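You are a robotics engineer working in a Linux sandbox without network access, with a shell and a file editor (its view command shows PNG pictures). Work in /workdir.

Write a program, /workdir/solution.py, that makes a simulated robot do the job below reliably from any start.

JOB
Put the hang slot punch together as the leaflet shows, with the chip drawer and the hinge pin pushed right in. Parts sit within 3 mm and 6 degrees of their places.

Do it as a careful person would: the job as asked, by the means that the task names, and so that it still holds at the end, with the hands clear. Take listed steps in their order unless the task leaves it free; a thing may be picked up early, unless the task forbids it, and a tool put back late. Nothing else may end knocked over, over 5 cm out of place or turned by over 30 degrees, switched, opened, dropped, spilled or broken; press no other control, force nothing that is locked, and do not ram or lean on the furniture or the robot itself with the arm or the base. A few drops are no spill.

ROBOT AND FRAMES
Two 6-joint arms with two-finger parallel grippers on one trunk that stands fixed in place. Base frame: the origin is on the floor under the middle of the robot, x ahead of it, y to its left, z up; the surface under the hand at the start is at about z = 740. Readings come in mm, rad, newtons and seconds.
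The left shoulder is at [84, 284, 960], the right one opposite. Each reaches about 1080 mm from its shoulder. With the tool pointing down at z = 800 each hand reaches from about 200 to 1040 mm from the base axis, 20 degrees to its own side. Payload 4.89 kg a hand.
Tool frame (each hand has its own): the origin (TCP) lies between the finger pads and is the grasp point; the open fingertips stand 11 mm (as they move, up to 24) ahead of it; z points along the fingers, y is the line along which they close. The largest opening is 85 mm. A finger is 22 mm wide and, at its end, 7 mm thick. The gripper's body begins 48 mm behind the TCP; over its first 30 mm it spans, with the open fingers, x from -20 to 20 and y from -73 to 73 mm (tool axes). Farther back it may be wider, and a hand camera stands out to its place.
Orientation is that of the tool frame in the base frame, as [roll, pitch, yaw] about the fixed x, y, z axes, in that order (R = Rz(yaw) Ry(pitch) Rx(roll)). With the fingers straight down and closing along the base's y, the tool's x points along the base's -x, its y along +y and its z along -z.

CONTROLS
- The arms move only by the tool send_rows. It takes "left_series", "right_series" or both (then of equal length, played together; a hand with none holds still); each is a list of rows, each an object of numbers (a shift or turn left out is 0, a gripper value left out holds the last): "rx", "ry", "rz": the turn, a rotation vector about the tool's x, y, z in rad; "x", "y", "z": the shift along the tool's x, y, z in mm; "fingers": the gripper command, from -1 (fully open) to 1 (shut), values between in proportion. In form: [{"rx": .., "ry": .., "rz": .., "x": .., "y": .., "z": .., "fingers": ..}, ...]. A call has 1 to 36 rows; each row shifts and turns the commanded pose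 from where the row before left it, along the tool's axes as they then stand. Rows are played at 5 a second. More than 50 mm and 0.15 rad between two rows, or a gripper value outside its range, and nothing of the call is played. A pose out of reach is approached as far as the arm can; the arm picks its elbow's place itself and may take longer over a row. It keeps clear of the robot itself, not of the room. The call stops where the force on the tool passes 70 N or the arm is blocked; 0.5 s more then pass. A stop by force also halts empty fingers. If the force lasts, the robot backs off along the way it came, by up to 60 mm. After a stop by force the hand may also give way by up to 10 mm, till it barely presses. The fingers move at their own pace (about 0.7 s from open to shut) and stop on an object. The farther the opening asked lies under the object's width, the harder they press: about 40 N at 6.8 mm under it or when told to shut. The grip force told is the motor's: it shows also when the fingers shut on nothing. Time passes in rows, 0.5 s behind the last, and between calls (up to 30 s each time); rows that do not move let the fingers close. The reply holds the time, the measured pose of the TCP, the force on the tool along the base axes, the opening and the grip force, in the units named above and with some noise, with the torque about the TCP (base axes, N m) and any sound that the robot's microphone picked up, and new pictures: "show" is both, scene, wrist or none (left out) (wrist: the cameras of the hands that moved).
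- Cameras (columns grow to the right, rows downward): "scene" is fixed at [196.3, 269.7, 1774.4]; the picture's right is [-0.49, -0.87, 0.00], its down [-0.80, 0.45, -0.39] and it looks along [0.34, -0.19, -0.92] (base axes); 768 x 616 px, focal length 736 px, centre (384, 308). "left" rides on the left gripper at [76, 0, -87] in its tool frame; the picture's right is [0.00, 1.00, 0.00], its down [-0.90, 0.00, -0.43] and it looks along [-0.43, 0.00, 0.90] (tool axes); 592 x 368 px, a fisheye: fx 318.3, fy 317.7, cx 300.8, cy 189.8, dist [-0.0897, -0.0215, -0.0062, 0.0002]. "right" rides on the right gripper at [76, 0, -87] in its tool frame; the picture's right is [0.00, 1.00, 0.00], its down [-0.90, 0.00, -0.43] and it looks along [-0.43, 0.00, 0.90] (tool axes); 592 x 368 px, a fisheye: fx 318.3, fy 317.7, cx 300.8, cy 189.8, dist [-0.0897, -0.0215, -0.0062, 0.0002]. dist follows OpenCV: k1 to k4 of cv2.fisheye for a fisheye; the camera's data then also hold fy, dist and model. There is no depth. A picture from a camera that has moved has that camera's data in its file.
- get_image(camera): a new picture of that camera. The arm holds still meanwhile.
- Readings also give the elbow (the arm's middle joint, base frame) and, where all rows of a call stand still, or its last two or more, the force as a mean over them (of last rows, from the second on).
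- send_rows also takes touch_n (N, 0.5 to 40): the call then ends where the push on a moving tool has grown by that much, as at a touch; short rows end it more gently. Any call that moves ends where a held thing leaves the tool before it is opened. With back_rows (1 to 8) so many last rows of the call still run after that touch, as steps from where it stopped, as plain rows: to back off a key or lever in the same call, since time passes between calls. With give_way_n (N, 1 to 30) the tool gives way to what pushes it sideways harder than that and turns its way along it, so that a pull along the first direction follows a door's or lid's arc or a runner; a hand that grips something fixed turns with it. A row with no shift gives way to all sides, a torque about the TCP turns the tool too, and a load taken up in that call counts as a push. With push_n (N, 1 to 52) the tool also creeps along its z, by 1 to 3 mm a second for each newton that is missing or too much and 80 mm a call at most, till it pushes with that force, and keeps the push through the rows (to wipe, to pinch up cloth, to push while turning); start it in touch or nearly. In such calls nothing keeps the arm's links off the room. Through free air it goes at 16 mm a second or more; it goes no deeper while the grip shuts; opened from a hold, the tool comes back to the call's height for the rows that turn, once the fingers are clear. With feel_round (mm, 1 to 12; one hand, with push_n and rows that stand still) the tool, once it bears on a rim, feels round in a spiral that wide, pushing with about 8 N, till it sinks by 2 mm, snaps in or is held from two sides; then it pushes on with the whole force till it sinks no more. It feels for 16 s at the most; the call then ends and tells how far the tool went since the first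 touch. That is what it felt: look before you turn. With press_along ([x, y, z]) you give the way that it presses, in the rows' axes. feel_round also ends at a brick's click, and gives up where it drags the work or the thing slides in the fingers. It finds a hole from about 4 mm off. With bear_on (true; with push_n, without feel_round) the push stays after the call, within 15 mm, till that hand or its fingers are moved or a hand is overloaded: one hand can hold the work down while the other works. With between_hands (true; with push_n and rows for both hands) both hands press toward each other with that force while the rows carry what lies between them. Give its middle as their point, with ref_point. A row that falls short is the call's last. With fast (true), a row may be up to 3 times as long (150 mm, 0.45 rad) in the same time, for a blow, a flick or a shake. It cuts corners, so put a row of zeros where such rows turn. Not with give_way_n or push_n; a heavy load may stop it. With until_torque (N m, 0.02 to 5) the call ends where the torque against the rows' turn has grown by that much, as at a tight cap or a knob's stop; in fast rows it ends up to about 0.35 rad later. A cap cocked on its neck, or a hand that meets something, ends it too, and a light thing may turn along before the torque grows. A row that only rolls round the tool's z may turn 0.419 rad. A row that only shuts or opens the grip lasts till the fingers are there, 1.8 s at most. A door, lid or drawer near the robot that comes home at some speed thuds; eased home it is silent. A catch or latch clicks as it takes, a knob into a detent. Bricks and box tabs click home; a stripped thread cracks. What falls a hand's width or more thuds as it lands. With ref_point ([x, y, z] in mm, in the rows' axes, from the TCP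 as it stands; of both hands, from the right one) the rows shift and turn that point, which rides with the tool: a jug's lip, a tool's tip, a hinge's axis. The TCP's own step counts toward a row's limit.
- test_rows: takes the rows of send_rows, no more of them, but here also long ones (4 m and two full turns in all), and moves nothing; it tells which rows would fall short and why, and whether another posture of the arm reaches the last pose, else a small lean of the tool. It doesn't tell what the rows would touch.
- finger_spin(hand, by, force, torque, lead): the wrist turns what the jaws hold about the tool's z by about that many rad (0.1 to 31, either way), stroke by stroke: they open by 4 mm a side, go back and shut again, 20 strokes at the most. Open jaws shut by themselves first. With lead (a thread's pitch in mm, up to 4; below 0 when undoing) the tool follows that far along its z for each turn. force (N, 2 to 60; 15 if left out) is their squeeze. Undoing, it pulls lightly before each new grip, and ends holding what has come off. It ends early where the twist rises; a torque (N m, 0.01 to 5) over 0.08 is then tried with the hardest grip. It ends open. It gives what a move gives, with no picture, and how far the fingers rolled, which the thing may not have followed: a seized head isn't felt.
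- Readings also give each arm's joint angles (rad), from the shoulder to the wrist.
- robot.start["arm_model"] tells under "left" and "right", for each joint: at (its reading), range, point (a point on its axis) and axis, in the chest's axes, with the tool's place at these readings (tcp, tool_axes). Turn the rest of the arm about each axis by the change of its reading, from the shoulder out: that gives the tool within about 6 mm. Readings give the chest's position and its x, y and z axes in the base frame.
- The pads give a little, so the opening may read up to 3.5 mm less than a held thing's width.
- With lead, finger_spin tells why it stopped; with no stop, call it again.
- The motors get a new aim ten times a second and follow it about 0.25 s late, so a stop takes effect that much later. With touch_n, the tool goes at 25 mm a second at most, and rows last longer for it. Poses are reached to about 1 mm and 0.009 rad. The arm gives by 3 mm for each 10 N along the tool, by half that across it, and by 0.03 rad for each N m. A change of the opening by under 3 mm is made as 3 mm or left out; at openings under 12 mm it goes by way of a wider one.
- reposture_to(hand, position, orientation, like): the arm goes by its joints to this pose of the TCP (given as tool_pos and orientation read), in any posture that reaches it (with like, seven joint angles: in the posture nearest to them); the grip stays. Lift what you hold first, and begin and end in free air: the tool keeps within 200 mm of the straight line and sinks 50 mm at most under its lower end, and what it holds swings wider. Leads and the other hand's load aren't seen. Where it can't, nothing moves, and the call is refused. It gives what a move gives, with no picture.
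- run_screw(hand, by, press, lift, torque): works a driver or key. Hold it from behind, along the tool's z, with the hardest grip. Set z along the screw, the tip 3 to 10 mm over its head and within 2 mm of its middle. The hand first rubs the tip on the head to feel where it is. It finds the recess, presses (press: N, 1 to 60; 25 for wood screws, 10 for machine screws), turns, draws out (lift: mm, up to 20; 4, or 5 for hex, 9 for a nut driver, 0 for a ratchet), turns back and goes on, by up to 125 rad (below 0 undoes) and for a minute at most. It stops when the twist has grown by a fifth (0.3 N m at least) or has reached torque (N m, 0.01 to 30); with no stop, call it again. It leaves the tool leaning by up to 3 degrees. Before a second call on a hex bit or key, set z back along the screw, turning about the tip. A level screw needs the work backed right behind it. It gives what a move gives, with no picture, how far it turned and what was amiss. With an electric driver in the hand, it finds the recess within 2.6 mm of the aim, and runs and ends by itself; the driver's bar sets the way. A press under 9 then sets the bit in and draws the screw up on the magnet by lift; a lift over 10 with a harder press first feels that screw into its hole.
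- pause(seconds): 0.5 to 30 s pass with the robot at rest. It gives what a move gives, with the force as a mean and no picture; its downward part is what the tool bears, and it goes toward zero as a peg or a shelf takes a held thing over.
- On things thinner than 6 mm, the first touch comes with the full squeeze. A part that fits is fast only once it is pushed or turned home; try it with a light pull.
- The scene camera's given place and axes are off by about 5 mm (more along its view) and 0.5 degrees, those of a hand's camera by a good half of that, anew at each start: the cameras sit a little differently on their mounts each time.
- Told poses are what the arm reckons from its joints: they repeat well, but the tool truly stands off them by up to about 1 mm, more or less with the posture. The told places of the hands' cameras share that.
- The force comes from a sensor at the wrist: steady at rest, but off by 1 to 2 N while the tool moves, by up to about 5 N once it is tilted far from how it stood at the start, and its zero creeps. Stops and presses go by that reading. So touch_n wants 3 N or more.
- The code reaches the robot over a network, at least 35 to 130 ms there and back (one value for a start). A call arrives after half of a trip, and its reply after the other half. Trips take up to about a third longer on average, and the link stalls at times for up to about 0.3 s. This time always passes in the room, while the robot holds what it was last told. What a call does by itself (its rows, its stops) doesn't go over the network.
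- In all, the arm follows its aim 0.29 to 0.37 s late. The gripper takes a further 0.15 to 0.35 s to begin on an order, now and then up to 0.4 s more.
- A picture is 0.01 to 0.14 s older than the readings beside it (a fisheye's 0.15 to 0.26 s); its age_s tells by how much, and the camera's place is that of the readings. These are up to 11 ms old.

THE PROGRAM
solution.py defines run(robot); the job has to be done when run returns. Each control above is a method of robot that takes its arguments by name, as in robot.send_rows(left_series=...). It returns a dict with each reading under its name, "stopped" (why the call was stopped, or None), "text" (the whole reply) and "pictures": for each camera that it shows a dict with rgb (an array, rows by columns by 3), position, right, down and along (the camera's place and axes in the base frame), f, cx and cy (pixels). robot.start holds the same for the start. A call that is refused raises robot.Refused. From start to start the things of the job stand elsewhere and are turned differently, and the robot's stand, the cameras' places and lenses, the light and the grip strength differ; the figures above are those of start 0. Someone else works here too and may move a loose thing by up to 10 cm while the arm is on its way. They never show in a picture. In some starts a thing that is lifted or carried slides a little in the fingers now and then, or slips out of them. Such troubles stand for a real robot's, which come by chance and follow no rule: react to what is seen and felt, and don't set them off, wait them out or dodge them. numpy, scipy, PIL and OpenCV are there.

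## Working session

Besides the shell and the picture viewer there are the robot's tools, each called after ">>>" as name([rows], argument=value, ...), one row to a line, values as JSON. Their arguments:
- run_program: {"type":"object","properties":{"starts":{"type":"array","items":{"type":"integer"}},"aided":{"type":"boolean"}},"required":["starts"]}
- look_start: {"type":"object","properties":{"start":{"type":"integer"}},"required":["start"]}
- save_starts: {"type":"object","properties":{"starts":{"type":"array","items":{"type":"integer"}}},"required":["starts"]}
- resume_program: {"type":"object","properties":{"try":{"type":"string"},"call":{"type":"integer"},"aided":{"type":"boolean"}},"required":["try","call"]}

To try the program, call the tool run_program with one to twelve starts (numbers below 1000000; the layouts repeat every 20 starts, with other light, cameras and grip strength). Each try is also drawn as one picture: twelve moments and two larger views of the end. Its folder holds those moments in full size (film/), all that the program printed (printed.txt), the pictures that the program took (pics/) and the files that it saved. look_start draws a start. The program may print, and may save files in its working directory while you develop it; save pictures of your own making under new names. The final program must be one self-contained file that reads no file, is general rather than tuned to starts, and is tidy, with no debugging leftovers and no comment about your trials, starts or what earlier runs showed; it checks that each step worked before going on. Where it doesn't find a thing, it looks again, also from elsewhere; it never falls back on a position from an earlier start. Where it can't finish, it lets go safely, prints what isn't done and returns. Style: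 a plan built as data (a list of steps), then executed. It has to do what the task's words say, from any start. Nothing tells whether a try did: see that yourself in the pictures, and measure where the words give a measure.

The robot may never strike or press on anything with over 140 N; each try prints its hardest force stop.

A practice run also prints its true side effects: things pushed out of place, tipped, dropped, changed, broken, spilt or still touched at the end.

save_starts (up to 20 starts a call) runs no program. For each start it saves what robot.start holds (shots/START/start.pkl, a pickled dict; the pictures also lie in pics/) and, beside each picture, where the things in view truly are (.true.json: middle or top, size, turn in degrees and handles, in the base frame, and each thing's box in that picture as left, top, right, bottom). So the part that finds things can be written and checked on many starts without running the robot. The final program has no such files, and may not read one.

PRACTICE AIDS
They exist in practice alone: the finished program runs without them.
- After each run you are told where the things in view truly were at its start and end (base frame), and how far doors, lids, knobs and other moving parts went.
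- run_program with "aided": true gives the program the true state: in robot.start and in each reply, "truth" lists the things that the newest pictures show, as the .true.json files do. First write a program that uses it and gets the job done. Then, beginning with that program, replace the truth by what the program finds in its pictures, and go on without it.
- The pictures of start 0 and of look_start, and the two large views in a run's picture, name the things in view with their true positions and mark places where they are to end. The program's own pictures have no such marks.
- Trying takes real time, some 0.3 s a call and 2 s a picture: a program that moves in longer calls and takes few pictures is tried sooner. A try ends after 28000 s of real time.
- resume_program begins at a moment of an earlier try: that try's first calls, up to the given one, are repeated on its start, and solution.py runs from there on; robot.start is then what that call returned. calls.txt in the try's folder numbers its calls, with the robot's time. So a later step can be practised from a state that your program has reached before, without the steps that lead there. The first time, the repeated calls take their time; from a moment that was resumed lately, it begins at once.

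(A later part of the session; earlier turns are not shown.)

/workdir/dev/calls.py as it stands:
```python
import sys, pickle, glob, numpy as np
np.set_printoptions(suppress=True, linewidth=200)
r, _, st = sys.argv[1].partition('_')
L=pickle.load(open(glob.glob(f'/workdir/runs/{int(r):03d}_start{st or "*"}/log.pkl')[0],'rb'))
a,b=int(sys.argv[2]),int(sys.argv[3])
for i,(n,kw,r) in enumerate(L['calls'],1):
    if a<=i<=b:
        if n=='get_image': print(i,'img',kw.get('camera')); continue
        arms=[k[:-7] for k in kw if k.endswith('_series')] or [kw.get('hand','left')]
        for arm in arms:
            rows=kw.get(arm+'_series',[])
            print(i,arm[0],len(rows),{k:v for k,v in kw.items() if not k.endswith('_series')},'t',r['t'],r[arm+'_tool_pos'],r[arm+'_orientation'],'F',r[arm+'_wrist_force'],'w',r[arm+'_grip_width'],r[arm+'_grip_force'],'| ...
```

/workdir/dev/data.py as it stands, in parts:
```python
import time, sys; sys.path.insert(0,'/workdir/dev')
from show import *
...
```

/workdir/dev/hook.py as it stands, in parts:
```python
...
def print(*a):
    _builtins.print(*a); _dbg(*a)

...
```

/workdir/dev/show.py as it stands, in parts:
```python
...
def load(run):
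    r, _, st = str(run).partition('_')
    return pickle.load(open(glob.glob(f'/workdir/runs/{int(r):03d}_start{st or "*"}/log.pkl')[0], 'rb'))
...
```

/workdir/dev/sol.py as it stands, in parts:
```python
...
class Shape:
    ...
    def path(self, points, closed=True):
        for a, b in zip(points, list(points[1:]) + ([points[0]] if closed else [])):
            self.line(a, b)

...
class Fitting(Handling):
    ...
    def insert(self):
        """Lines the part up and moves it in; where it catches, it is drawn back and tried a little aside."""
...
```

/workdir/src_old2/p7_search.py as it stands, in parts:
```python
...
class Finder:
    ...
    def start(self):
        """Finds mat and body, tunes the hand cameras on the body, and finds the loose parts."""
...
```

>>> run_program(starts=[81,85,91,94,96,80,82,83,84,86,87,88], aided=true)

```text
start 81: the program ran to its end; ended at 644 s after 292 calls; force stops 0; side effects: none; picture: runs/013_start81/film.png
truly, at the start (base frame, mm): chip drawer middle [319.0, -259.0, 754.0], turned 151.0 degrees; die plate middle [394.0, 154.0, 756.0], turned -90.0 degrees; guide block middle [508.0, 154.0, 757.0], turned -90.0 degrees; return spring middle [348.0, 336.0, 754.0], turned 14.0 degrees; return spring middle [550.0, 311.0, 754.0], turned -172.0 degrees; punch head middle [574.0, 194.0, 754.0], turned -175.0 degrees; slot punch lever middle [374.0, 4.0, 753.0], turned 118.0 degrees; hinge pin middle [513.0, -337.0, 751.0], turned -106.0 degrees; slot punch body middle [524.0, -16.0, 781.0], turned -90.0 degrees; punch leaflet middle [820.0, 39.0, 873.0], turned -84.0 degrees; grey work mat middle [482.0, -16.0, 755.0], turned -90.0 degrees
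truly, at the end (base frame, mm): chip drawer middle [507.0, -13.0, 756.0], turned -88.0 degrees; die plate middle [516.0, 0.0, 768.0], turned -89.0 degrees; guide block middle [521.0, 0.0, 775.0], turned -89.0 degrees; punch head middle [526.0, 0.0, 791.0], turned -89.0 degrees; slot punch lever middle [525.0, 0.0, 808.0], turned -88.0 degrees; hinge pin middle [571.0, -6.0, 806.0], turned -89.0 degrees; slot punch body middle [526.0, 0.0, 781.0], turned -89.0 degrees
chip drawer: the fingers met something by the chip drawer
The punch is put together.
cpu 54 pictures 82

start 85: the program ran to its end; ended at 655 s after 309 calls; force stops 0; side effects: none; picture: runs/013_start85/film.png
truly, at the start (base frame, mm): chip drawer middle [496.0, -114.0, 754.0], turned -116.0 degrees; die plate middle [494.0, 254.0, 756.0], turned -90.0 degrees; guide block middle [608.0, 254.0, 757.0], turned -90.0 degrees; return spring middle [418.0, 107.0, 754.0], turned -39.0 degrees; return spring middle [683.0, 382.0, 754.0], turned -68.0 degrees; punch head middle [589.0, 492.0, 753.0], turned -66.0 degrees; slot punch lever middle [634.0, -120.0, 761.0], turned 179.0 degrees; hinge pin middle [585.0, -268.0, 751.0], turned 126.0 degrees; slot punch body middle [624.0, 84.0, 781.0], turned -90.0 degrees; grey work mat middle [582.0, 84.0, 755.0], turned -90.0 degrees
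truly, at the end (base frame, mm): chip drawer middle [605.0, 89.0, 756.0], turned -88.0 degrees; die plate middle [614.0, 102.0, 768.0], turned -88.0 degrees; guide block middle [619.0, 102.0, 775.0], turned -88.0 degrees; punch head middle [624.0, 102.0, 791.0], turned -88.0 degrees; slot punch lever middle [623.0, 102.0, 808.0], turned -88.0 degrees; hinge pin middle [670.0, 97.0, 806.0], turned -89.0 degrees
The punch is put together.
cpu 51 pictures 84

start 91: the program ran to its end; ended at 689 s after 320 calls; force stops 0; side effects: none; picture: runs/013_start91/film.png
truly, at the start (base frame, mm): chip drawer middle [411.0, -112.0, 754.0], turned 4.0 degrees; die plate middle [444.0, 154.0, 756.0], turned -90.0 degrees; guide block middle [558.0, 154.0, 757.0], turned -90.0 degrees; return spring middle [441.0, 55.0, 754.0], turned 132.0 degrees; return spring middle [532.0, 397.0, 745.0], turned 0.0 degrees; punch head middle [604.0, 280.0, 754.0], turned -104.0 degrees; slot punch lever middle [652.0, 119.0, 753.0], turned 36.0 degrees; hinge pin middle [468.0, -176.0, 751.0], turned 30.0 degrees; slot punch body middle [574.0, -16.0, 781.0], turned -90.0 degrees; grey work mat middle [532.0, -16.0, 755.0], turned -90.0 degrees; punch leaflet middle [832.0, -39.0, 873.0], turned -91.0 degrees
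truly, at the end (base frame, mm): chip drawer middle [557.0, -12.0, 756.0], turned -89.0 degrees; die plate middle [567.0, 1.0, 768.0], turned -89.0 degrees; guide block middle [571.0, 1.0, 775.0], turned -89.0 degrees; punch head middle [576.0, 1.0, 791.0], turned -89.0 degrees; slot punch lever middle [576.0, 2.0, 808.0], turned -89.0 degrees; hinge pin middle [622.0, -5.0, 806.0], turned -90.0 degrees
return spring: the fingers missed the return spring
The punch is put together.
cpu 54 pictures 90

start 94: the program ran to its end; ended at 818 s after 358 calls; force stops 0; side effects: none; picture: runs/013_start94/film.png
truly, at the start (base frame, mm): chip drawer middle [227.0, -140.0, 754.0], turned 142.0 degrees; die plate middle [294.0, 154.0, 756.0], turned -90.0 degrees; guide block middle [408.0, 154.0, 757.0], turned -90.0 degrees; return spring middle [385.0, 76.0, 754.0], turned 53.0 degrees; return spring middle [415.0, 336.0, 754.0], turned 66.0 degrees; punch head middle [480.0, 277.0, 754.0], turned -28.0 degrees; slot punch lever middle [506.0, -211.0, 753.0], turned 124.0 degrees; hinge pin middle [376.0, -232.0, 751.0], turned -16.0 degrees; punch leaflet middle [709.0, -87.0, 873.0], turned -84.0 degrees; slot punch body middle [424.0, -16.0, 781.0], turned -90.0 degrees; grey work mat middle [382.0, -16.0, 755.0], turned -90.0 degrees
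truly, at the end (base frame, mm): chip drawer middle [403.0, -22.0, 756.0], turned -88.0 degrees; die plate middle [414.0, -9.0, 768.0], turned -88.0 degrees; guide block middle [417.0, -9.0, 775.0], turned -88.0 degrees; punch head middle [422.0, -8.0, 791.0], turned -88.0 degrees; slot punch lever middle [422.0, -9.0, 808.0], turned -87.0 degrees; hinge pin middle [468.0, -14.0, 806.0], turned -88.0 degrees; slot punch body middle [423.0, -8.0, 781.0], turned -88.0 degrees; punch leaflet middle [709.0, -87.0, 873.0], turned -84.0 degrees
chip drawer: the right arm falls short
chip drawer: the right arm falls short
chip drawer: the right arm was stopped: stopped in row 16 (right hand): the arm was blocked (arm near the robot's body); the commanded pose is now the measured one
chip drawer: the right arm falls short
The punch is put together.
cpu 72 pictures 106

start 96: the program ran to its end; ended at 678 s after 314 calls; force stops 0; side effects: none; picture: runs/013_start96/film.png
truly, at the start (base frame, mm): chip drawer middle [493.0, -232.0, 754.0], turned -88.0 degrees; die plate middle [444.0, 154.0, 756.0], turned -90.0 degrees; guide block middle [558.0, 154.0, 757.0], turned -90.0 degrees; return spring middle [418.0, 210.0, 754.0], turned -1.0 degrees; return spring middle [660.0, 251.0, 754.0], turned 7.0 degrees; punch head middle [500.0, 401.0, 751.0], turned -142.0 degrees; slot punch lever middle [527.0, -128.0, 753.0], turned -112.0 degrees; hinge pin middle [452.0, -392.0, 751.0], turned -21.0 degrees; slot punch body middle [574.0, -16.0, 781.0], turned -90.0 degrees; grey work mat middle [532.0, -16.0, 755.0], turned -90.0 degrees; punch leaflet middle [860.0, 47.0, 873.0], turned -97.0 degrees
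truly, at the end (base frame, mm): chip drawer middle [555.0, -13.0, 756.0], turned -89.0 degrees; die plate middle [565.0, 0.0, 768.0], turned -90.0 degrees; guide block middle [569.0, -1.0, 775.0], turned -89.0 degrees; return spring middle [578.0, -18.0, 788.0], turned 21.0 degrees; punch head middle [574.0, -1.0, 791.0], turned -89.0 degrees; slot punch lever middle [574.0, -1.0, 808.0], turned -89.0 degrees; hinge pin middle [620.0, -7.0, 806.0], turned -90.0 degrees
The punch is put together.
cpu 55 pictures 86

start 80: the program ran to its end; ended at 685 s after 317 calls; force stops 0; side effects: none; picture: runs/013_start80/film.png
truly, at the start (base frame, mm): chip drawer middle [408.0, -100.0, 754.0], turned 89.0 degrees; die plate middle [444.0, 254.0, 756.0], turned -90.0 degrees; guide block middle [558.0, 254.0, 757.0], turned -90.0 degrees; return spring middle [511.0, 394.0, 754.0], turned 81.0 degrees; return spring middle [643.0, 236.0, 754.0], turned -48.0 degrees; punch head middle [551.0, 519.0, 748.0], turned 13.0 degrees; slot punch lever middle [652.0, -14.0, 753.0], turned 109.0 degrees; hinge pin middle [408.0, -216.0, 751.0], turned -80.0 degrees; slot punch body middle [574.0, 84.0, 781.0], turned -90.0 degrees; grey work mat middle [532.0, 84.0, 755.0], turned -90.0 degrees; punch leaflet middle [857.0, 70.0, 873.0], turned -92.0 degrees
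truly, at the end (base frame, mm): chip drawer middle [553.0, 90.0, 756.0], turned -89.0 degrees; die plate middle [563.0, 102.0, 768.0], turned -89.0 degrees; guide block middle [567.0, 102.0, 775.0], turned -89.0 degrees; punch head middle [572.0, 102.0, 791.0], turned -89.0 degrees; slot punch lever middle [572.0, 103.0, 808.0], turned -89.0 degrees; hinge pin middle [618.0, 96.0, 806.0], turned -90.0 degrees
chip drawer: the fingers missed the chip drawer
The punch is put together.
cpu 58 pictures 92

start 82: the program ran to its end; ended at 449 s after 210 calls; force stops 0; side effects: none; picture: runs/013_start82/film.png
truly, at the start (base frame, mm): chip drawer middle [491.0, -131.0, 754.0], turned -8.0 degrees; die plate middle [344.0, 154.0, 756.0], turned -90.0 degrees; guide block middle [458.0, 154.0, 757.0], turned -90.0 degrees; return spring middle [284.0, 255.0, 754.0], turned -158.0 degrees; return spring middle [441.0, 84.0, 754.0], turned 32.0 degrees; punch head middle [393.0, 352.0, 754.0], turned -40.0 degrees; slot punch lever middle [325.0, 5.0, 753.0], turned 68.0 degrees; hinge pin middle [328.0, -135.0, 751.0], turned -53.0 degrees; punch leaflet middle [758.0, -101.0, 873.0], turned -79.0 degrees; slot punch body middle [474.0, -16.0, 781.0], turned -90.0 degrees; grey work mat middle [432.0, -16.0, 755.0], turned -90.0 degrees
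truly, at the end (base frame, mm): chip drawer middle [454.0, -20.0, 756.0], turned -90.0 degrees; die plate middle [464.0, -8.0, 768.0], turned -90.0 degrees; guide block middle [468.0, -8.0, 775.0], turned -90.0 degrees; return spring middle [313.0, 337.0, 754.0], turned -166.0 degrees; return spring middle [478.0, -25.0, 788.0], turned 36.0 degrees; punch head middle [393.0, 352.0, 754.0], turned -40.0 degrees; slot punch lever middle [325.0, 5.0, 753.0], turned 68.0 degrees; hinge pin middle [328.0, -135.0, 751.0], turned -53.0 degrees; slot punch body middle [474.0, -8.0, 781.0], turned -90.0 degrees
return spring: the return spring has moved
return spring: the left arm falls short
return spring: the left arm falls short
return spring: the left arm falls short
return spring: the left arm falls short
return spring: the left arm falls short
return spring: the left arm falls short
Not done: return spring, punch head, slot punch lever, hinge pin
cpu 39 pictures 64

start 83: the program ran to its end; ended at 642 s after 299 calls; force stops 0; side effects: none; picture: runs/013_start83/film.png
truly, at the start (base frame, mm): chip drawer middle [481.0, -210.0, 754.0], turned -21.0 degrees; die plate middle [444.0, 154.0, 756.0], turned -90.0 degrees; guide block middle [558.0, 154.0, 757.0], turned -90.0 degrees; return spring middle [482.0, 369.0, 754.0], turned -132.0 degrees; return spring middle [369.0, 50.0, 754.0], turned -98.0 degrees; punch head middle [619.0, 79.0, 754.0], turned -19.0 degrees; slot punch lever middle [650.0, -131.0, 753.0], turned -39.0 degrees; hinge pin middle [549.0, -321.0, 751.0], turned -9.0 degrees; slot punch body middle [574.0, -16.0, 781.0], turned -90.0 degrees; grey work mat middle [532.0, -16.0, 755.0], turned -90.0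 degrees; punch leaflet middle [847.0, 45.0, 873.0], turned -87.0 degrees
truly, at the end (base frame, mm): chip drawer middle [556.0, -19.0, 756.0], turned -88.0 degrees; die plate middle [566.0, -6.0, 768.0], turned -88.0 degrees; guide block middle [570.0, -6.0, 775.0], turned -88.0 degrees; punch head middle [575.0, -6.0, 791.0], turned -88.0 degrees; slot punch lever middle [575.0, -6.0, 808.0], turned -88.0 degrees; hinge pin middle [621.0, -11.0, 806.0], turned -89.0 degrees
The punch is put together.
cpu 53 pictures 85

start 84: the program ran to its end; ended at 1734 s after 733 calls; force stops 0; side effects: none; picture: runs/013_start84/film.png
truly, at the start (base frame, mm): chip drawer middle [336.0, -278.0, 754.0], turned -167.0 degrees; die plate middle [394.0, 154.0, 756.0], turned -90.0 degrees; guide block middle [508.0, 154.0, 757.0], turned -90.0 degrees; return spring middle [434.0, -12.0, 754.0], turned -171.0 degrees; return spring middle [365.0, 85.0, 754.0], turned 9.0 degrees; punch head middle [375.0, 280.0, 754.0], turned 124.0 degrees; slot punch lever middle [314.0, -168.0, 753.0], turned 6.0 degrees; hinge pin middle [553.0, -338.0, 751.0], turned 178.0 degrees; slot punch body middle [524.0, -16.0, 781.0], turned -90.0 degrees; grey work mat middle [482.0, -16.0, 755.0], turned -90.0 degrees; punch leaflet middle [776.0, -81.0, 873.0], turned -92.0 degrees
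truly, at the end (base frame, mm): chip drawer middle [508.0, -19.0, 756.0], turned -90.0 degrees; die plate middle [518.0, -8.0, 768.0], turned -90.0 degrees; guide block middle [522.0, -7.0, 775.0], turned -90.0 degrees; return spring middle [529.0, -24.0, 788.0], turned 16.0 degrees; punch head middle [392.0, -188.0, 754.0], turned -92.0 degrees; slot punch lever middle [499.0, -7.0, 784.0], turned -90.0 degrees; hinge pin middle [553.0, -338.0, 751.0], turned 178.0 degrees
slot punch lever: the slot punch lever does not go in
slot punch lever: the right arm was stopped: stopped in row 11 (right hand): the held thing left the tool; the commanded pose is now the measured one
slot punch lever: the slot punch lever does not sit in its place
slot punch lever: the slot punch lever is not to be seen
slot punch lever: the slot punch lever is not to be seen
slot punch lever: the slot punch lever does not sit in its place
slot punch lever: the slot punch lever does not sit in its place
Not done: slot punch lever, hinge pin
cpu 382 pictures 258

start 86: the program ran to its end; ended at 774 s after 361 calls; force stops 0; side effects: none; picture: runs/013_start86/film.png
truly, at the start (base frame, mm): chip drawer middle [422.0, -22.0, 754.0], turned 96.0 degrees; die plate middle [394.0, 254.0, 756.0], turned -90.0 degrees; guide block middle [508.0, 254.0, 757.0], turned -90.0 degrees; return spring middle [465.0, 256.0, 754.0], turned 8.0 degrees; return spring middle [614.0, 143.0, 754.0], turned -45.0 degrees; punch head middle [309.0, 191.0, 754.0], turned -179.0 degrees; slot punch lever middle [384.0, -332.0, 751.0], turned -76.0 degrees; hinge pin middle [339.0, -111.0, 749.0], turned 176.0 degrees; slot punch body middle [524.0, 84.0, 781.0], turned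 -90.0 degrees; grey work mat middle [482.0, 84.0, 755.0], turned -90.0 degrees; punch leaflet middle [787.0, 26.0, 873.0], turned -85.0 degrees
truly, at the end (base frame, mm): chip drawer middle [506.0, 86.0, 756.0], turned -88.0 degrees; die plate middle [516.0, 99.0, 768.0], turned -88.0 degrees; guide block middle [520.0, 99.0, 775.0], turned -88.0 degrees; punch head middle [525.0, 99.0, 791.0], turned -88.0 degrees; slot punch lever middle [525.0, 99.0, 808.0], turned -88.0 degrees; hinge pin middle [571.0, 94.0, 806.0], turned -89.0 degrees
punch head: the left arm was stopped: stopped in row 13 (left hand): the held thing left the tool; the commanded pose is now the measured one
slot punch lever: the right arm was stopped: stopped in row 6 (right hand): the held thing left the tool; the commanded pose is now the measured one
hinge pin: the right arm was stopped: stopped in row 27 (right hand): the held thing left the tool; the commanded pose is now the measured one
The punch is put together.
cpu 68 pictures 102

start 87: the program ran to its end; ended at 665 s after 300 calls; force stops 0; side effects: none; picture: runs/013_start87/film.png
truly, at the start (base frame, mm): chip drawer middle [532.0, -275.0, 754.0], turned -60.0 degrees; die plate middle [444.0, 204.0, 756.0], turned -90.0 degrees; guide block middle [558.0, 204.0, 757.0], turned -90.0 degrees; return spring middle [671.0, 118.0, 754.0], turned 32.0 degrees; return spring middle [533.0, 323.0, 754.0], turned -61.0 degrees; punch head middle [356.0, 35.0, 752.0], turned 105.0 degrees; slot punch lever middle [444.0, -125.0, 753.0], turned 147.0 degrees; hinge pin middle [473.0, -364.0, 749.0], turned -89.0 degrees; slot punch body middle [574.0, 34.0, 781.0], turned -90.0 degrees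; punch leaflet middle [858.0, 119.0, 873.0], turned -98.0 degrees; grey work mat middle [532.0, 34.0, 755.0], turned -90.0 degrees
truly, at the end (base frame, mm): chip drawer middle [556.0, 38.0, 756.0], turned -88.0 degrees; die plate middle [566.0, 51.0, 768.0], turned -88.0 degrees; guide block middle [570.0, 51.0, 775.0], turned -88.0 degrees; punch head middle [575.0, 51.0, 791.0], turned -88.0 degrees; slot punch lever middle [575.0, 51.0, 808.0], turned -88.0 degrees; hinge pin middle [621.0, 46.0, 806.0], turned -89.0 degrees
The punch is put together.
cpu 53 pictures 85

start 88: the program ran to its end; ended at 1823 s after 757 calls; force stops 0; side effects: none; picture: runs/013_start88/film.png
truly, at the start (base frame, mm): chip drawer middle [394.0, -137.0, 754.0], turned -144.0 degrees; die plate middle [344.0, 154.0, 756.0], turned -90.0 degrees; guide block middle [458.0, 154.0, 757.0], turned -90.0 degrees; return spring middle [264.0, 157.0, 754.0], turned 43.0 degrees; return spring middle [372.0, 3.0, 754.0], turned 100.0 degrees; punch head middle [581.0, 83.0, 754.0], turned -131.0 degrees; slot punch lever middle [563.0, -149.0, 753.0], turned -171.0 degrees; hinge pin middle [391.0, -284.0, 751.0], turned 137.0 degrees; punch leaflet middle [759.0, 1.0, 873.0], turned -95.0 degrees; slot punch body middle [474.0, -16.0, 781.0], turned -90.0 degrees; grey work mat middle [432.0, -16.0, 755.0], turned -90.0 degrees
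truly, at the end (base frame, mm): chip drawer middle [454.0, -19.0, 756.0], turned -90.0 degrees; die plate middle [463.0, -8.0, 768.0], turned -90.0 degrees; guide block middle [467.0, -7.0, 775.0], turned -90.0 degrees; return spring middle [264.0, 157.0, 754.0], turned 43.0 degrees; return spring middle [478.0, -25.0, 788.0], turned 112.0 degrees; punch head middle [581.0, 83.0, 754.0], turned -131.0 degrees; slot punch lever middle [563.0, -149.0, 753.0], turned -171.0 degrees; hinge pin middle [391.0, -283.0, 751.0], turned 137.0 degrees; slot punch body middle [474.0, -7.0, 781.0], turned -90.0 degrees
return spring: the return spring is not to be seen
return spring: the return spring is not to be seen
return spring: the return spring is not to be seen
return spring: the return spring is not to be seen
return spring: the return spring is not to be seen
return spring: the return spring is not to be seen
return spring: the return spring is not to be seen
Not done: return spring, punch head, slot punch lever, hinge pin
cpu 281 pictures 317
```

```bash
cd /workdir; sed -n '/== return spring/,$p' runs/013_start82/debug.txt | cut -c1-200 | tail -32; python3 dev/calls.py 13_82 180 210 | cut -c1-230
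```

```text
[150]   gap 18.5 force [-0.3 -0.3  0.6] [ 2.1  0.5 -1.4] free
[151]   gap -0.9 force [-0.8  0.3  3.9] [ 2.1  0.4 -1.4] free
[156]   track return spring [0.55 0.38 0.36 0.31 0.24 0.19] [ 1.548  0.601  0.149  0.02  -0.054  0.003]
[156]   inspect return spring 0.55 [0.17 0.41] [0.149 1.661 0.058] [0.74 0.63] [474.188  -7.645 745.936   0.002  -0.003   0.   ]
[156] == return spring
[161] found return spring [284.4 255.  753.4] [-0. -0.  1.] -3 [0.7  0.51] 0.56
[161]    grasp cost 4.9
[163] pick left [288.3 254.9 773.9] [0.01 0.21 0.  ] -3 (0, 0, 9) 25.6 moved [-0.1  0.1 -0. ] [0.7  0.52 0.05]
[163] return spring: the return spring has moved
[163] == return spring
[167] found return spring [279.8 236.4 751.7] [-1.  0. -0.] -11 [0.38 0.32] 0.03
[171]    likely [([314.0, 340.0, 753.0], 0.8), ([456.0, 174.0, 753.0], 0.48), ([454.0, 136.0, 753.0], 0.39), ([618.0, 92.0, 753.0], 0.35), ([518.0, 42.0, 753.0], 0.24)]
[174] return spring: the left arm falls short
[174] == return spring
[178]    likely [([316.0, 340.0, 753.0], 0.93), ([456.0, 174.0, 753.0], 0.45), ([454.0, 136.0, 753.0], 0.42), ([616.0, 92.0, 753.0], 0.41), ([524.0, 40.0, 753.0], 0.29)]
[181] return spring: the left arm falls short
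[181] == return spring
[185]    likely [([318.0, 340.0, 753.0], 0.82), ([456.0, 174.0, 753.0], 0.46), ([618.0, 92.0, 753.0], 0.44), ([454.0, 136.0, 753.0], 0.42), ([522.0, 40.0, 753.0], 0.24)]
[188] return spring: the left arm falls short
[188] == return spring
[192]    likely [([316.0, 340.0, 753.0], 0.82), ([616.0, 92.0, 753.0], 0.47), ([456.0, 174.0, 753.0], 0.47), ([454.0, 136.0, 753.0], 0.41), ([522.0, 40.0, 753.0], 0.26)]
[195] return spring: the left arm falls short
[195] == return spring
[199]    likely [([316.0, 340.0, 753.0], 0.72), ([618.0, 92.0, 753.0], 0.44), ([456.0, 174.0, 753.0], 0.41), ([454.0, 136.0, 753.0], 0.41), ([520.0, 42.0, 753.0], 0.3)]
[202] return spring: the left arm falls short
[202] == return spring
[206]    likely [([316.0, 340.0, 753.0], 0.86), ([456.0, 174.0, 753.0], 0.49), ([618.0, 92.0, 753.0], 0.39), ([454.0, 136.0, 753.0], 0.39), ([522.0, 40.0, 753.0], 0.25)]
[209] return spring: the left arm falls short
[209] == clearing the left hand
[210] == clearing the right hand
[210] Not done: return spring, punch head, slot punch lever, hinge pin
[210] cpu 39 pictures 64
180 l 2 {} t 393.8 [238.4, 349.6, 955.7] [3.126, 0.056, 2.815] F [0.0, -0.8, 0.6] w 85.3 0.2 | oF [0.5, 0.1, 0.1] 
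181 l 2 {} t 394.8 [238.4, 349.6, 955.7] [3.126, 0.056, 2.815] F [0.2, -0.7, 0.4] w 85.3 0.1 | oF [0.6, 0.1, 0.2] 
182 l 16 {} t 398.7 [267.8, 239.2, 945.8] [-3.141, -0.176, -2.356] F [-1.0, -0.1, 0.5] w 85.3 0.0 | oF [-0.3, 0.0, -0.1] 
183 img left
184 l 19 {} t 403.4 [267.8, 271.7, 945.8] [-3.14, -0.175, 2.358] F [-0.8, -1.9, -0.3] w 85.3 0.0 | oF [0.5, 0.2, -0.1] 
185 img left
186 l 7 {} t 405.4 [269.2, 364.5, 917.1] [-3.14, 0.065, 2.52] F [0.2, -0.3, 0.9] w 85.3 0.1 | oF [0.7, -0.1, -0.2] 
187 l 2 {} t 406.3 [269.1, 364.6, 917.2] [3.141, 0.063, 2.52] F [0.3, 0.0, 1.2] w 85.3 0.0 | oF [0.2, 0.0, 0.5] 
188 l 2 {} t 407.3 [269.1, 364.6, 917.2] [3.141, 0.063, 2.52] F [0.2, -0.1, 0.8] w 85.3 0.0 | oF [0.5, 0.1, 0.3] 
189 l 18 {} t 411.8 [267.3, 239.2, 945.8] [-3.138, -0.173, -2.36] F [-1.0, -0.2, 0.4] w 85.3 0.0 | oF [0.4, 0.4, 0.6] 
190 img left
191 l 19 {} t 416.5 [267.0, 271.5, 945.4] [-3.142, -0.173, 2.351] F [-0.3, -1.5, -0.2] w 85.3 0.0 | oF [0.1, 0.7, 0.5] 
192 img left
193 l 11 {} t 419.1 [238.9, 349.4, 955.0] [3.124, 0.06, 2.805] F [0.2, -0.1, 0.3] w 85.3 0.1 | oF [-0.1, 0.4, 0.1] 
194 l 2 {} t 420.1 [239.0, 349.4, 955.1] [3.124, 0.058, 2.805] F [0.1, -0.4, 0.2] w 85.3 0.1 | oF [-0.1, 0.4, 0.2] 
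195 l 2 {} t 421.0 [239.0, 349.4, 955.1] [3.124, 0.058, 2.805] F [0.1, -0.4, 0.2] w 85.3 0.1 | oF [0.1, 0.3, 0.2] 
196 l 16 {} t 425.0 [267.7, 238.8, 945.5] [-3.14, -0.177, -2.358] F [-0.7, -0.1, 0.5] w 85.3 0.1 | oF [0.1, 0.5, 0.1] 
197 img left
198 l 19 {} t 429.6 [267.2, 271.6, 945.7] [3.141, -0.176, 2.353] F [-0.5, -1.9, 0.0] w 85.3 0.1 | oF [0.1, 0.2, 0.3] 
199 img left
200 l 11 {} t 432.2 [239.1, 349.1, 955.7] [3.129, 0.054, 2.81] F [0.0, -0.7, 0.4] w 85.3 0.1 | oF [0.3, -0.1, 0.0] 
201 l 2 {} t 433.1 [238.0, 349.6, 955.7] [3.129, 0.054, 2.808] F [0.2, -0.6, 0.3] w 85.3 0.1 | oF [0.2, -0.1, 0.1] 
202 l 2 {} t 434.0 [238.1, 349.6, 955.7] [3.129, 0.054, 2.808] F [0.2, -0.4, 0.1] w 85.3 0.1 | oF [0.2, -0.2, 0.2] 
203 l 16 {} t 438.0 [268.5, 238.8, 946.2] [-3.138, -0.171, -2.356] F [-1.1, -0.1, 0.3] w 85.3 0.0 | oF [0.3, -0.2, 0.1] 
204 img left
205 l 19 {} t 442.7 [268.6, 272.0, 946.0] [3.14, -0.171, 2.356] F [-0.8, -1.7, -0.5] w 85.3 0.0 | oF [0.0, -0.1, 0.2] 
206 img left
207 l 11 {} t 445.2 [239.2, 349.8, 955.7] [3.127, 0.059, 2.817] F [-0.1, -0.3, 0.1] w 85.3 0.0 | oF [0.6, -0.1, -0.2] 
208 l 2 {} t 446.1 [239.2, 349.9, 955.7] [3.126, 0.059, 2.817] F [-0.2, -0.3, 0.1] w 85.3 0.1 | oF [0.5, 0.0, 0.0] 
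209 l 2 {} t 447.1 [239.2, 349.9, 955.8] [3.126, 0.059, 2.817] F [-0.2, -0.5, 0.0] w 85.3 0.1 | oF [0.5, 0.1, -0.1] 
210 l 8 {} t 449.4 [429.6, 333.1, 1046.3] [3.138, 0.0, -3.141] F [-0.9, -0.6, -0.1] w 85.3 0.1 | oF [0.6, -0.1, -0.1] 
```

```bash
cd /workdir && grep -v -E "^\[[0-9]+\]      " runs/013_start94/debug.txt | sed -n '/== chip drawer/,/== die/p' | cut -c1-200 | head -50; cat dev/calls.py
```

```text
[39] == chip drawer
[39]    lane return spring 8.0
[43] found return spring [385.8  76.2 753.4] [0.001 0.    1.   ] -4 [0.81 0.61] 0.66
[48] found chip drawer [ 226.5 -140.6  754.5] [ 0.    -0.006  1.   ] -128 [0.75 0.8 ] 0.76
[48]    grasp cost 6.5
[50] pick right [ 194.1 -115.4  772.1] [-0.06 -0.08  0.  ] 142 (0, -81, 9) 35.8 moved [-0.2 -0.2 -0.4] [0.74 0.81 0.78]
[55] chip drawer: the right arm falls short
[56] == chip drawer
[56]    lane return spring 8.0
[61] found return spring [385.5  76.4 753.6] [ 0.001 -0.     1.   ] 15 [0.74 0.66] 0.68
[66] found chip drawer [ 226.7 -141.2  753.8] [ 0.001 -0.006  1.   ] -128 [0.71 0.79] 0.73
[66]    grasp cost 42.6
[68] pick right [ 194.3 -115.4  772.1] [-0.06 -0.08  0.  ] -38 (0, -81, 9) 35.8 moved [-0.   0.5  0.2] [0.71 0.79 0.71]
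[73] chip drawer: the right arm falls short
[74] == chip drawer
[74]    lane return spring 8.0
[79] found return spring [385.6  76.6 753.7] [ 0. -0.  1.] 8 [0.6  0.62] 0.61
[84] found chip drawer [ 226.3 -140.7  754. ] [ 0.004 -0.009  1.   ] -128 [0.74 0.83] 0.76
[84]    grasp cost 45.3
[85] chip drawer: the right arm was stopped: stopped in row 16 (right hand): the arm was blocked (arm near the robot's body); the commanded pose is now the measured one
[85] == chip drawer
[85]    lane return spring 8.0
[90] found return spring [385.5  76.6 753.7] [ 0. -0.  1.] -3 [0.6  0.47] 0.5
[94]    likely [([386.0, 75.0, 753.0], 0.68), ([458.0, -197.0, 753.0], 0.27), ([458.0, 27.0, 753.0], 0.23), ([362.0, -213.0, 753.0], 0.22), ([382.0, 27.0, 753.0], 0.21)]
[98] found return spring [385.5  76.4 753.6] [ 0.001 -0.     1.   ] -3 [0.72 0.66] 0.67
[103] found chip drawer [ 226.2 -140.6  754.6] [ 0.004 -0.009  1.   ] -128 [0.75 0.77] 0.75
[103]    grasp cost 62.1
[105] pick right [ 211.1 -128.9  771.5] [-0.19 -0.24  0.  ] 142 (0, -55, 6) 51 moved [ 0.2 -0.4 -0.2] [0.75 0.77 0.79]
[110] chip drawer: the right arm falls short
[111] == chip drawer
[111]    lane return spring 8.0
[116] found return spring [385.5  76.3 753.7] [0. 0. 1.] 4 [0.62 0.62] 0.62
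[121] found chip drawer [ 226.5 -140.8  753.9] [ 0.001 -0.007  1.   ] -128 [0.74 0.81] 0.75
[121]    grasp cost 81.3
[123] pick right [ 214.4 -131.1  771. ] [-0.06 -0.08  0.  ] -38 (0, -55, 6) 51 moved [-0.1  0.2  0.4] [0.74 0.8  0.75]
[128] grip 36.7 29.0 [ 0.7 -0.9  0.8] [ 0.118  0.    -0.253 -0.    -0.004  0.   ]
[133]   measure [0.63 0.79] slip [0.406 0.579 0.095 0.004 0.003 0.004] body [0.06 0.67] [423.793 -16.096 745.945  -0.001   0.     -0.002]
[134]   off [ 0.935  5.    -2.869  0.001  0.     0.01 ] left [-0.001 -0.384 -0.319 -0.001 -0.    -0.001]
[136]   measure [0.77 0.83] slip [ 0.585 -0.308 -0.19   0.002 -0.011 -0.   ] body [0.1  0.67] [423.794 -17.384 746.162  -0.      0.001  -0.001]
[137]   off [-0.267 -0.384 -0.204 -0.009  0.003  0.001] left [ 0.26   0.21  -0.182  0.002  0.001 -0.003]
[140]   gap 71.1 force [0.  0.2 0.1] [-1.2  1.9  1.4] free
[141]   gap 63.5 force [ 0.2 -0.4  0.4] [-1.1  1.6  1.3] free
[142]   gap 29.3 force [-0.3 -0.5  0.4] [-1.   1.4  1.3] free
[149]   push 13.3 [ -1.8 -40.1   1.7] [-0.5 36.   3.9] [403.   50.8 780. ] None
[155]   track chip drawer [0.71 0.26 0.18 0.11 0.17 0.1 ] [-0.268 -0.537  0.222 -0.    -0.    -0.   ]
[155]   inspect chip drawer 0.71 [0.15 0.17] [0.537 0.348 0.001] [0.68 0.68] [423.256 -16.722 745.605   0.     -0.002   0.014]
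[155] == die plate
import sys, pickle, glob, numpy as np
np.set_printoptions(suppress=True, linewidth=200)
r, _, st = sys.argv[1].partition('_')
L=pickle.load(open(glob.glob(f'/workdir/runs/{int(r):03d}_start{st or "*"}/log.pkl')[0],'rb'))
a,b=int(sys.argv[2]),int(sys.argv[3])
for i,(n,kw,r) in enumerate(L['calls'],1):
    if a<=i<=b:
        if n=='get_image': print(i,'img',kw.get('camera')); continue
        arms=[k[:-7] for k in kw if k.endswith('_series')] or [kw.get('hand','left')]
        for arm in arms:
            rows=kw.get(arm+'_series',[])
            print(i,arm[0],len(rows),{k:v for k,v in kw.items() if not k.endswith('_series')},'t',r['t'],r[arm+'_tool_pos'],r[arm+'_orientation'],'F',r[arm+'_wrist_force'],'w',r[arm+'_grip_width'],r[arm+'_grip_force'],'| oF',r[('left' if arm=='right' else 'right')+'_wrist_force'],(r['stopped'] or '')[:110])
```

```bash
cd /workdir && export OMP_NUM_THREADS=1 && python3 dev/calls.py 13_94 49 56 | cut -c1-200; cat > tmp/t42.py <<'E'
from sys import path, argv; path.insert(0,'/workdir/dev')
from data import *
L=load(argv[1])
for c in map(int,argv[2:]):
    print(c,L['calls'][c-1][2]['text'][:900].replace('\n',' | ')); print()
E
python3 tmp/t42.py 13_94 54 85; python3 tmp/t42.py 13_82 186 193; python3 - <<'E'
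import pickle,numpy as np
s=pickle.load(open('/workdir/shots/0/start.pkl','rb'))
for k,v in s['arm_model']['left'].items(): print(k,np.round(v,3).tolist() if not isinstance(v,str) else v)
print([k for k in s['arm_model']])
E
```

```text
49 r 21 {} t 128.7 [190.9, -113.8, 815.1] [3.136, -0.101, -0.665] F [0.2, -0.5, 0.6] w 35.7 0.1 | oF [-0.1, 0.2, 0.3] 
50 img right
51 r 9 {'touch_n': 8} t 131.3 [193.5, -115.6, 782.2] [3.136, -0.101, -0.667] F [0.5, 0.0, 0.6] w 35.4 0.2 | oF [0.0, -0.1, 0.3] 
52 r 4 {'touch_n': 8} t 132.8 [193.6, -115.6, 782.3] [3.136, -0.101, -0.667] F [0.6, 0.1, 0.8] w 35.4 0.1 | oF [-0.1, -0.1, 0.1] 
53 r 2 {} t 134.0 [193.6, -115.6, 782.3] [3.136, -0.101, -0.667] F [0.2, 0.0, 0.5] w 35.4 0.0 | oF [-0.2, 0.0, 0.3] 
54 r 2 {} t 135.0 [193.6, -115.6, 782.3] [3.136, -0.101, -0.667] F [0.3, -0.1, 0.4] w 35.4 0.1 | oF [-0.1, 0.2, 0.2] 
55 r 2 {} t 135.9 [193.6, -115.6, 782.3] [3.136, -0.101, -0.667] F [0.1, -0.2, 0.8] w 35.4 0.0 | oF [-0.2, 0.1, 0.0] 
56 r 5 {} t 137.7 [190.2, -113.5, 823.8] [3.138, -0.101, -0.667] F [-0.1, -0.6, 0.0] w 35.7 0.1 | oF [-0.1, 0.2, 0.4] 
54 t: 135.0 | left_tool_pos: [430.7, 332.8, 1046.1] | left_orientation: [-3.14, 0.0, -3.141] | left_wrist_force: [-0.1, 0.2, 0.2] | left_moment: [-0.05, -0.01, -0.01] | left_grip_width: 85.3 | left_grip_force: 0.0 | left_joint angles: [-0.129, -0.305, 0.0, 2.075, 1.768, 1.569, -0.129] | left_elbow: [-66.0, 397.0, 1365.1] | right_tool_pos: [193.6, -115.6, 782.3] | right_orientation: [3.136, -0.101, -0.667] | right_wrist_force: [0.3, -0.1, 0.4] | right_moment: [0.01, 0.04, 0.0] | right_grip_width: 35.4 | right_grip_force: 0.1 | right_joint angles: [0.82, 0.129, 0.0, 2.597, 2.731, 1.672, -1.655] | right_elbow: [92.0, -375.1, 1381.0] | right hand out of reach, approached as far as the arm can: row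 1 (row 1: the arm would meet the robot's body; short by 10.0 mm and 0.0 rad) | right joints allow a turn about the tool's z of: [0.0, -1.047] | chest position: [0.0, -0.1, 959.8] | chest axes: [[1.0, 0.0, 0.0], [0.0, 1.0, 0.0], [0.0, 0.0, 1

85 t: 216.2 | left_tool_pos: [431.2, 333.5, 1046.6] | left_orientation: [3.14, 0.0, 3.136] | left_wrist_force: [-0.2, 0.8, 0.3] | left_moment: [-0.09, -0.04, 0.0] | left_grip_width: 85.3 | left_grip_force: 0.1 | left_joint angles: [-0.127, -0.304, 0.0, 2.072, 1.768, 1.573, -0.133] | left_elbow: [-64.9, 396.9, 1364.9] | right_tool_pos: [172.3, -97.3, 855.2] | right_orientation: [3.134, -0.517, -0.658] | right_wrist_force: [2.2, -1.1, 0.2] | right_moment: [0.12, 0.26, -0.03] | right_grip_width: 36.0 | right_grip_force: 0.1 | right_joint angles: [1.18, 0.061, 0.0, 2.393, 2.3, 2.066, -1.262] | right_elbow: [64.3, -393.1, 1384.1] | right hand out of reach, approached as far as the arm can: row 16 (row 16: the arm would meet the robot's body; short by 9.0 mm and 0.0 rad) | right joints allow a turn about the tool's z of: [4.189, -1.745] | chest position: [0.2, 0.4, 959.8] | chest axes: [[1.0, 0.0, -0.0002], [0.0, 1.0, -0.0005], [0.0002

186 t: 405.4 | left_tool_pos: [269.2, 364.5, 917.1] | left_orientation: [-3.14, 0.065, 2.52] | left_wrist_force: [0.2, -0.3, 0.9] | left_moment: [0.04, 0.05, -0.01] | left_grip_width: 85.3 | left_grip_force: 0.1 | left_joint angles: [-0.496, -0.909, 0.0, 2.648, 1.765, 1.511, -1.117] | left_elbow: [-232.1, 254.0, 1220.9] | left hand out of reach, approached as far as the arm can: row 5 (row 5: the arm would meet the robot's body; short by 9.0 mm and 0.035 rad) | right_tool_pos: [429.5, -366.8, 1046.9] | right_orientation: [3.141, 0.002, 3.141] | right_wrist_force: [0.7, -0.1, -0.2] | right_moment: [0.02, 0.09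, -0.02] | right_grip_width: 85.3 | right_grip_force: 0.1 | right_joint angles: [-0.223, -0.33, 0.0, 2.089, 1.763, 1.571, -0.225] | right_elbow: [-72.0, -383.0, 1362.0] | left joints allow a turn about the tool's z of: [0.0, -0.524] | chest position: [0.1, -0.2, 960.1] | chest axes: [[1.0, 0.0, -0.0001], [0.0, 1.0, 0.0001], [0.

193 t: 419.1 | left_tool_pos: [238.9, 349.4, 955.0] | left_orientation: [3.124, 0.06, 2.805] | left_wrist_force: [0.2, -0.1, 0.3] | left_moment: [0.0, 0.05, -0.01] | left_grip_width: 85.3 | left_grip_force: 0.1 | left_joint angles: [-0.449, -1.072, 0.0, 2.571, 1.553, 1.541, -0.784] | left_elbow: [-272.9, 252.1, 1163.2] | left hand out of reach, approached as far as the arm can: row 8 (row 8: the arm would meet the robot's body; short by 13.0 mm and 0.087 rad) | right_tool_pos: [429.4, -366.7, 1047.0] | right_orientation: [3.141, 0.004, 3.141] | right_wrist_force: [-0.1, 0.4, 0.1] | right_moment: [-0.04, -0.01, -0.01] | right_grip_width: 85.3 | right_grip_force: 0.0 | right_joint angles: [-0.223, -0.33, 0.0, 2.089, 1.763, 1.571, -0.225] | right_elbow: [-72.0, -383.0, 1362.0] | left joints allow a turn about the tool's z of: [0.0, -0.349] | chest position: [0.0, -0.1, 960.1] | chest axes: [[1.0, 0.0, 0.0], [0.0, 1.0, -0.0001], [0.0,

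at [-0.178, 0.116, 0.0, 1.676, 1.792, 1.571, -0.177]
range [[-2.967, 2.967], [-1.658, 1.955], [0.0, 0.0], [0.035, 2.862], [-1.152, 4.765], [-2.967, 2.967], [-3.054, 3.054]]
point [[60.0, 420.0, 0.0], [84.4, 284.2, 0.0], [84.4, 284.2, 0.0], [109.6, 421.8, 422.2], [486.0, 489.3, 336.2], [508.4, 364.3, 336.2], [606.9, 381.9, 236.2]]
axis [[0.0, 0.0, -1.0], [-0.176, 0.984, 0.0], [0.0, 0.0, 0.0], [-0.176, 0.984, 0.0], [0.176, -0.984, 0.0], [0.984, 0.176, 0.0], [-0.0, 0.0, 1.0]]Traceback (most recent call last):
  File "<stdin>", line 3, in <module>
    return _wrapfunc(a, 'round', decimals=decimals, out=out)
    return _wrapit(obj, method, *args, **kwds)
    result = getattr(arr, method)(*args, **kwds)
numpy._core._exceptions._UFuncOutputCastingError: Cannot cast ufunc 'multiply' output from dtype('float64') to dtype('bool') with casting rule 'same_kind'
```

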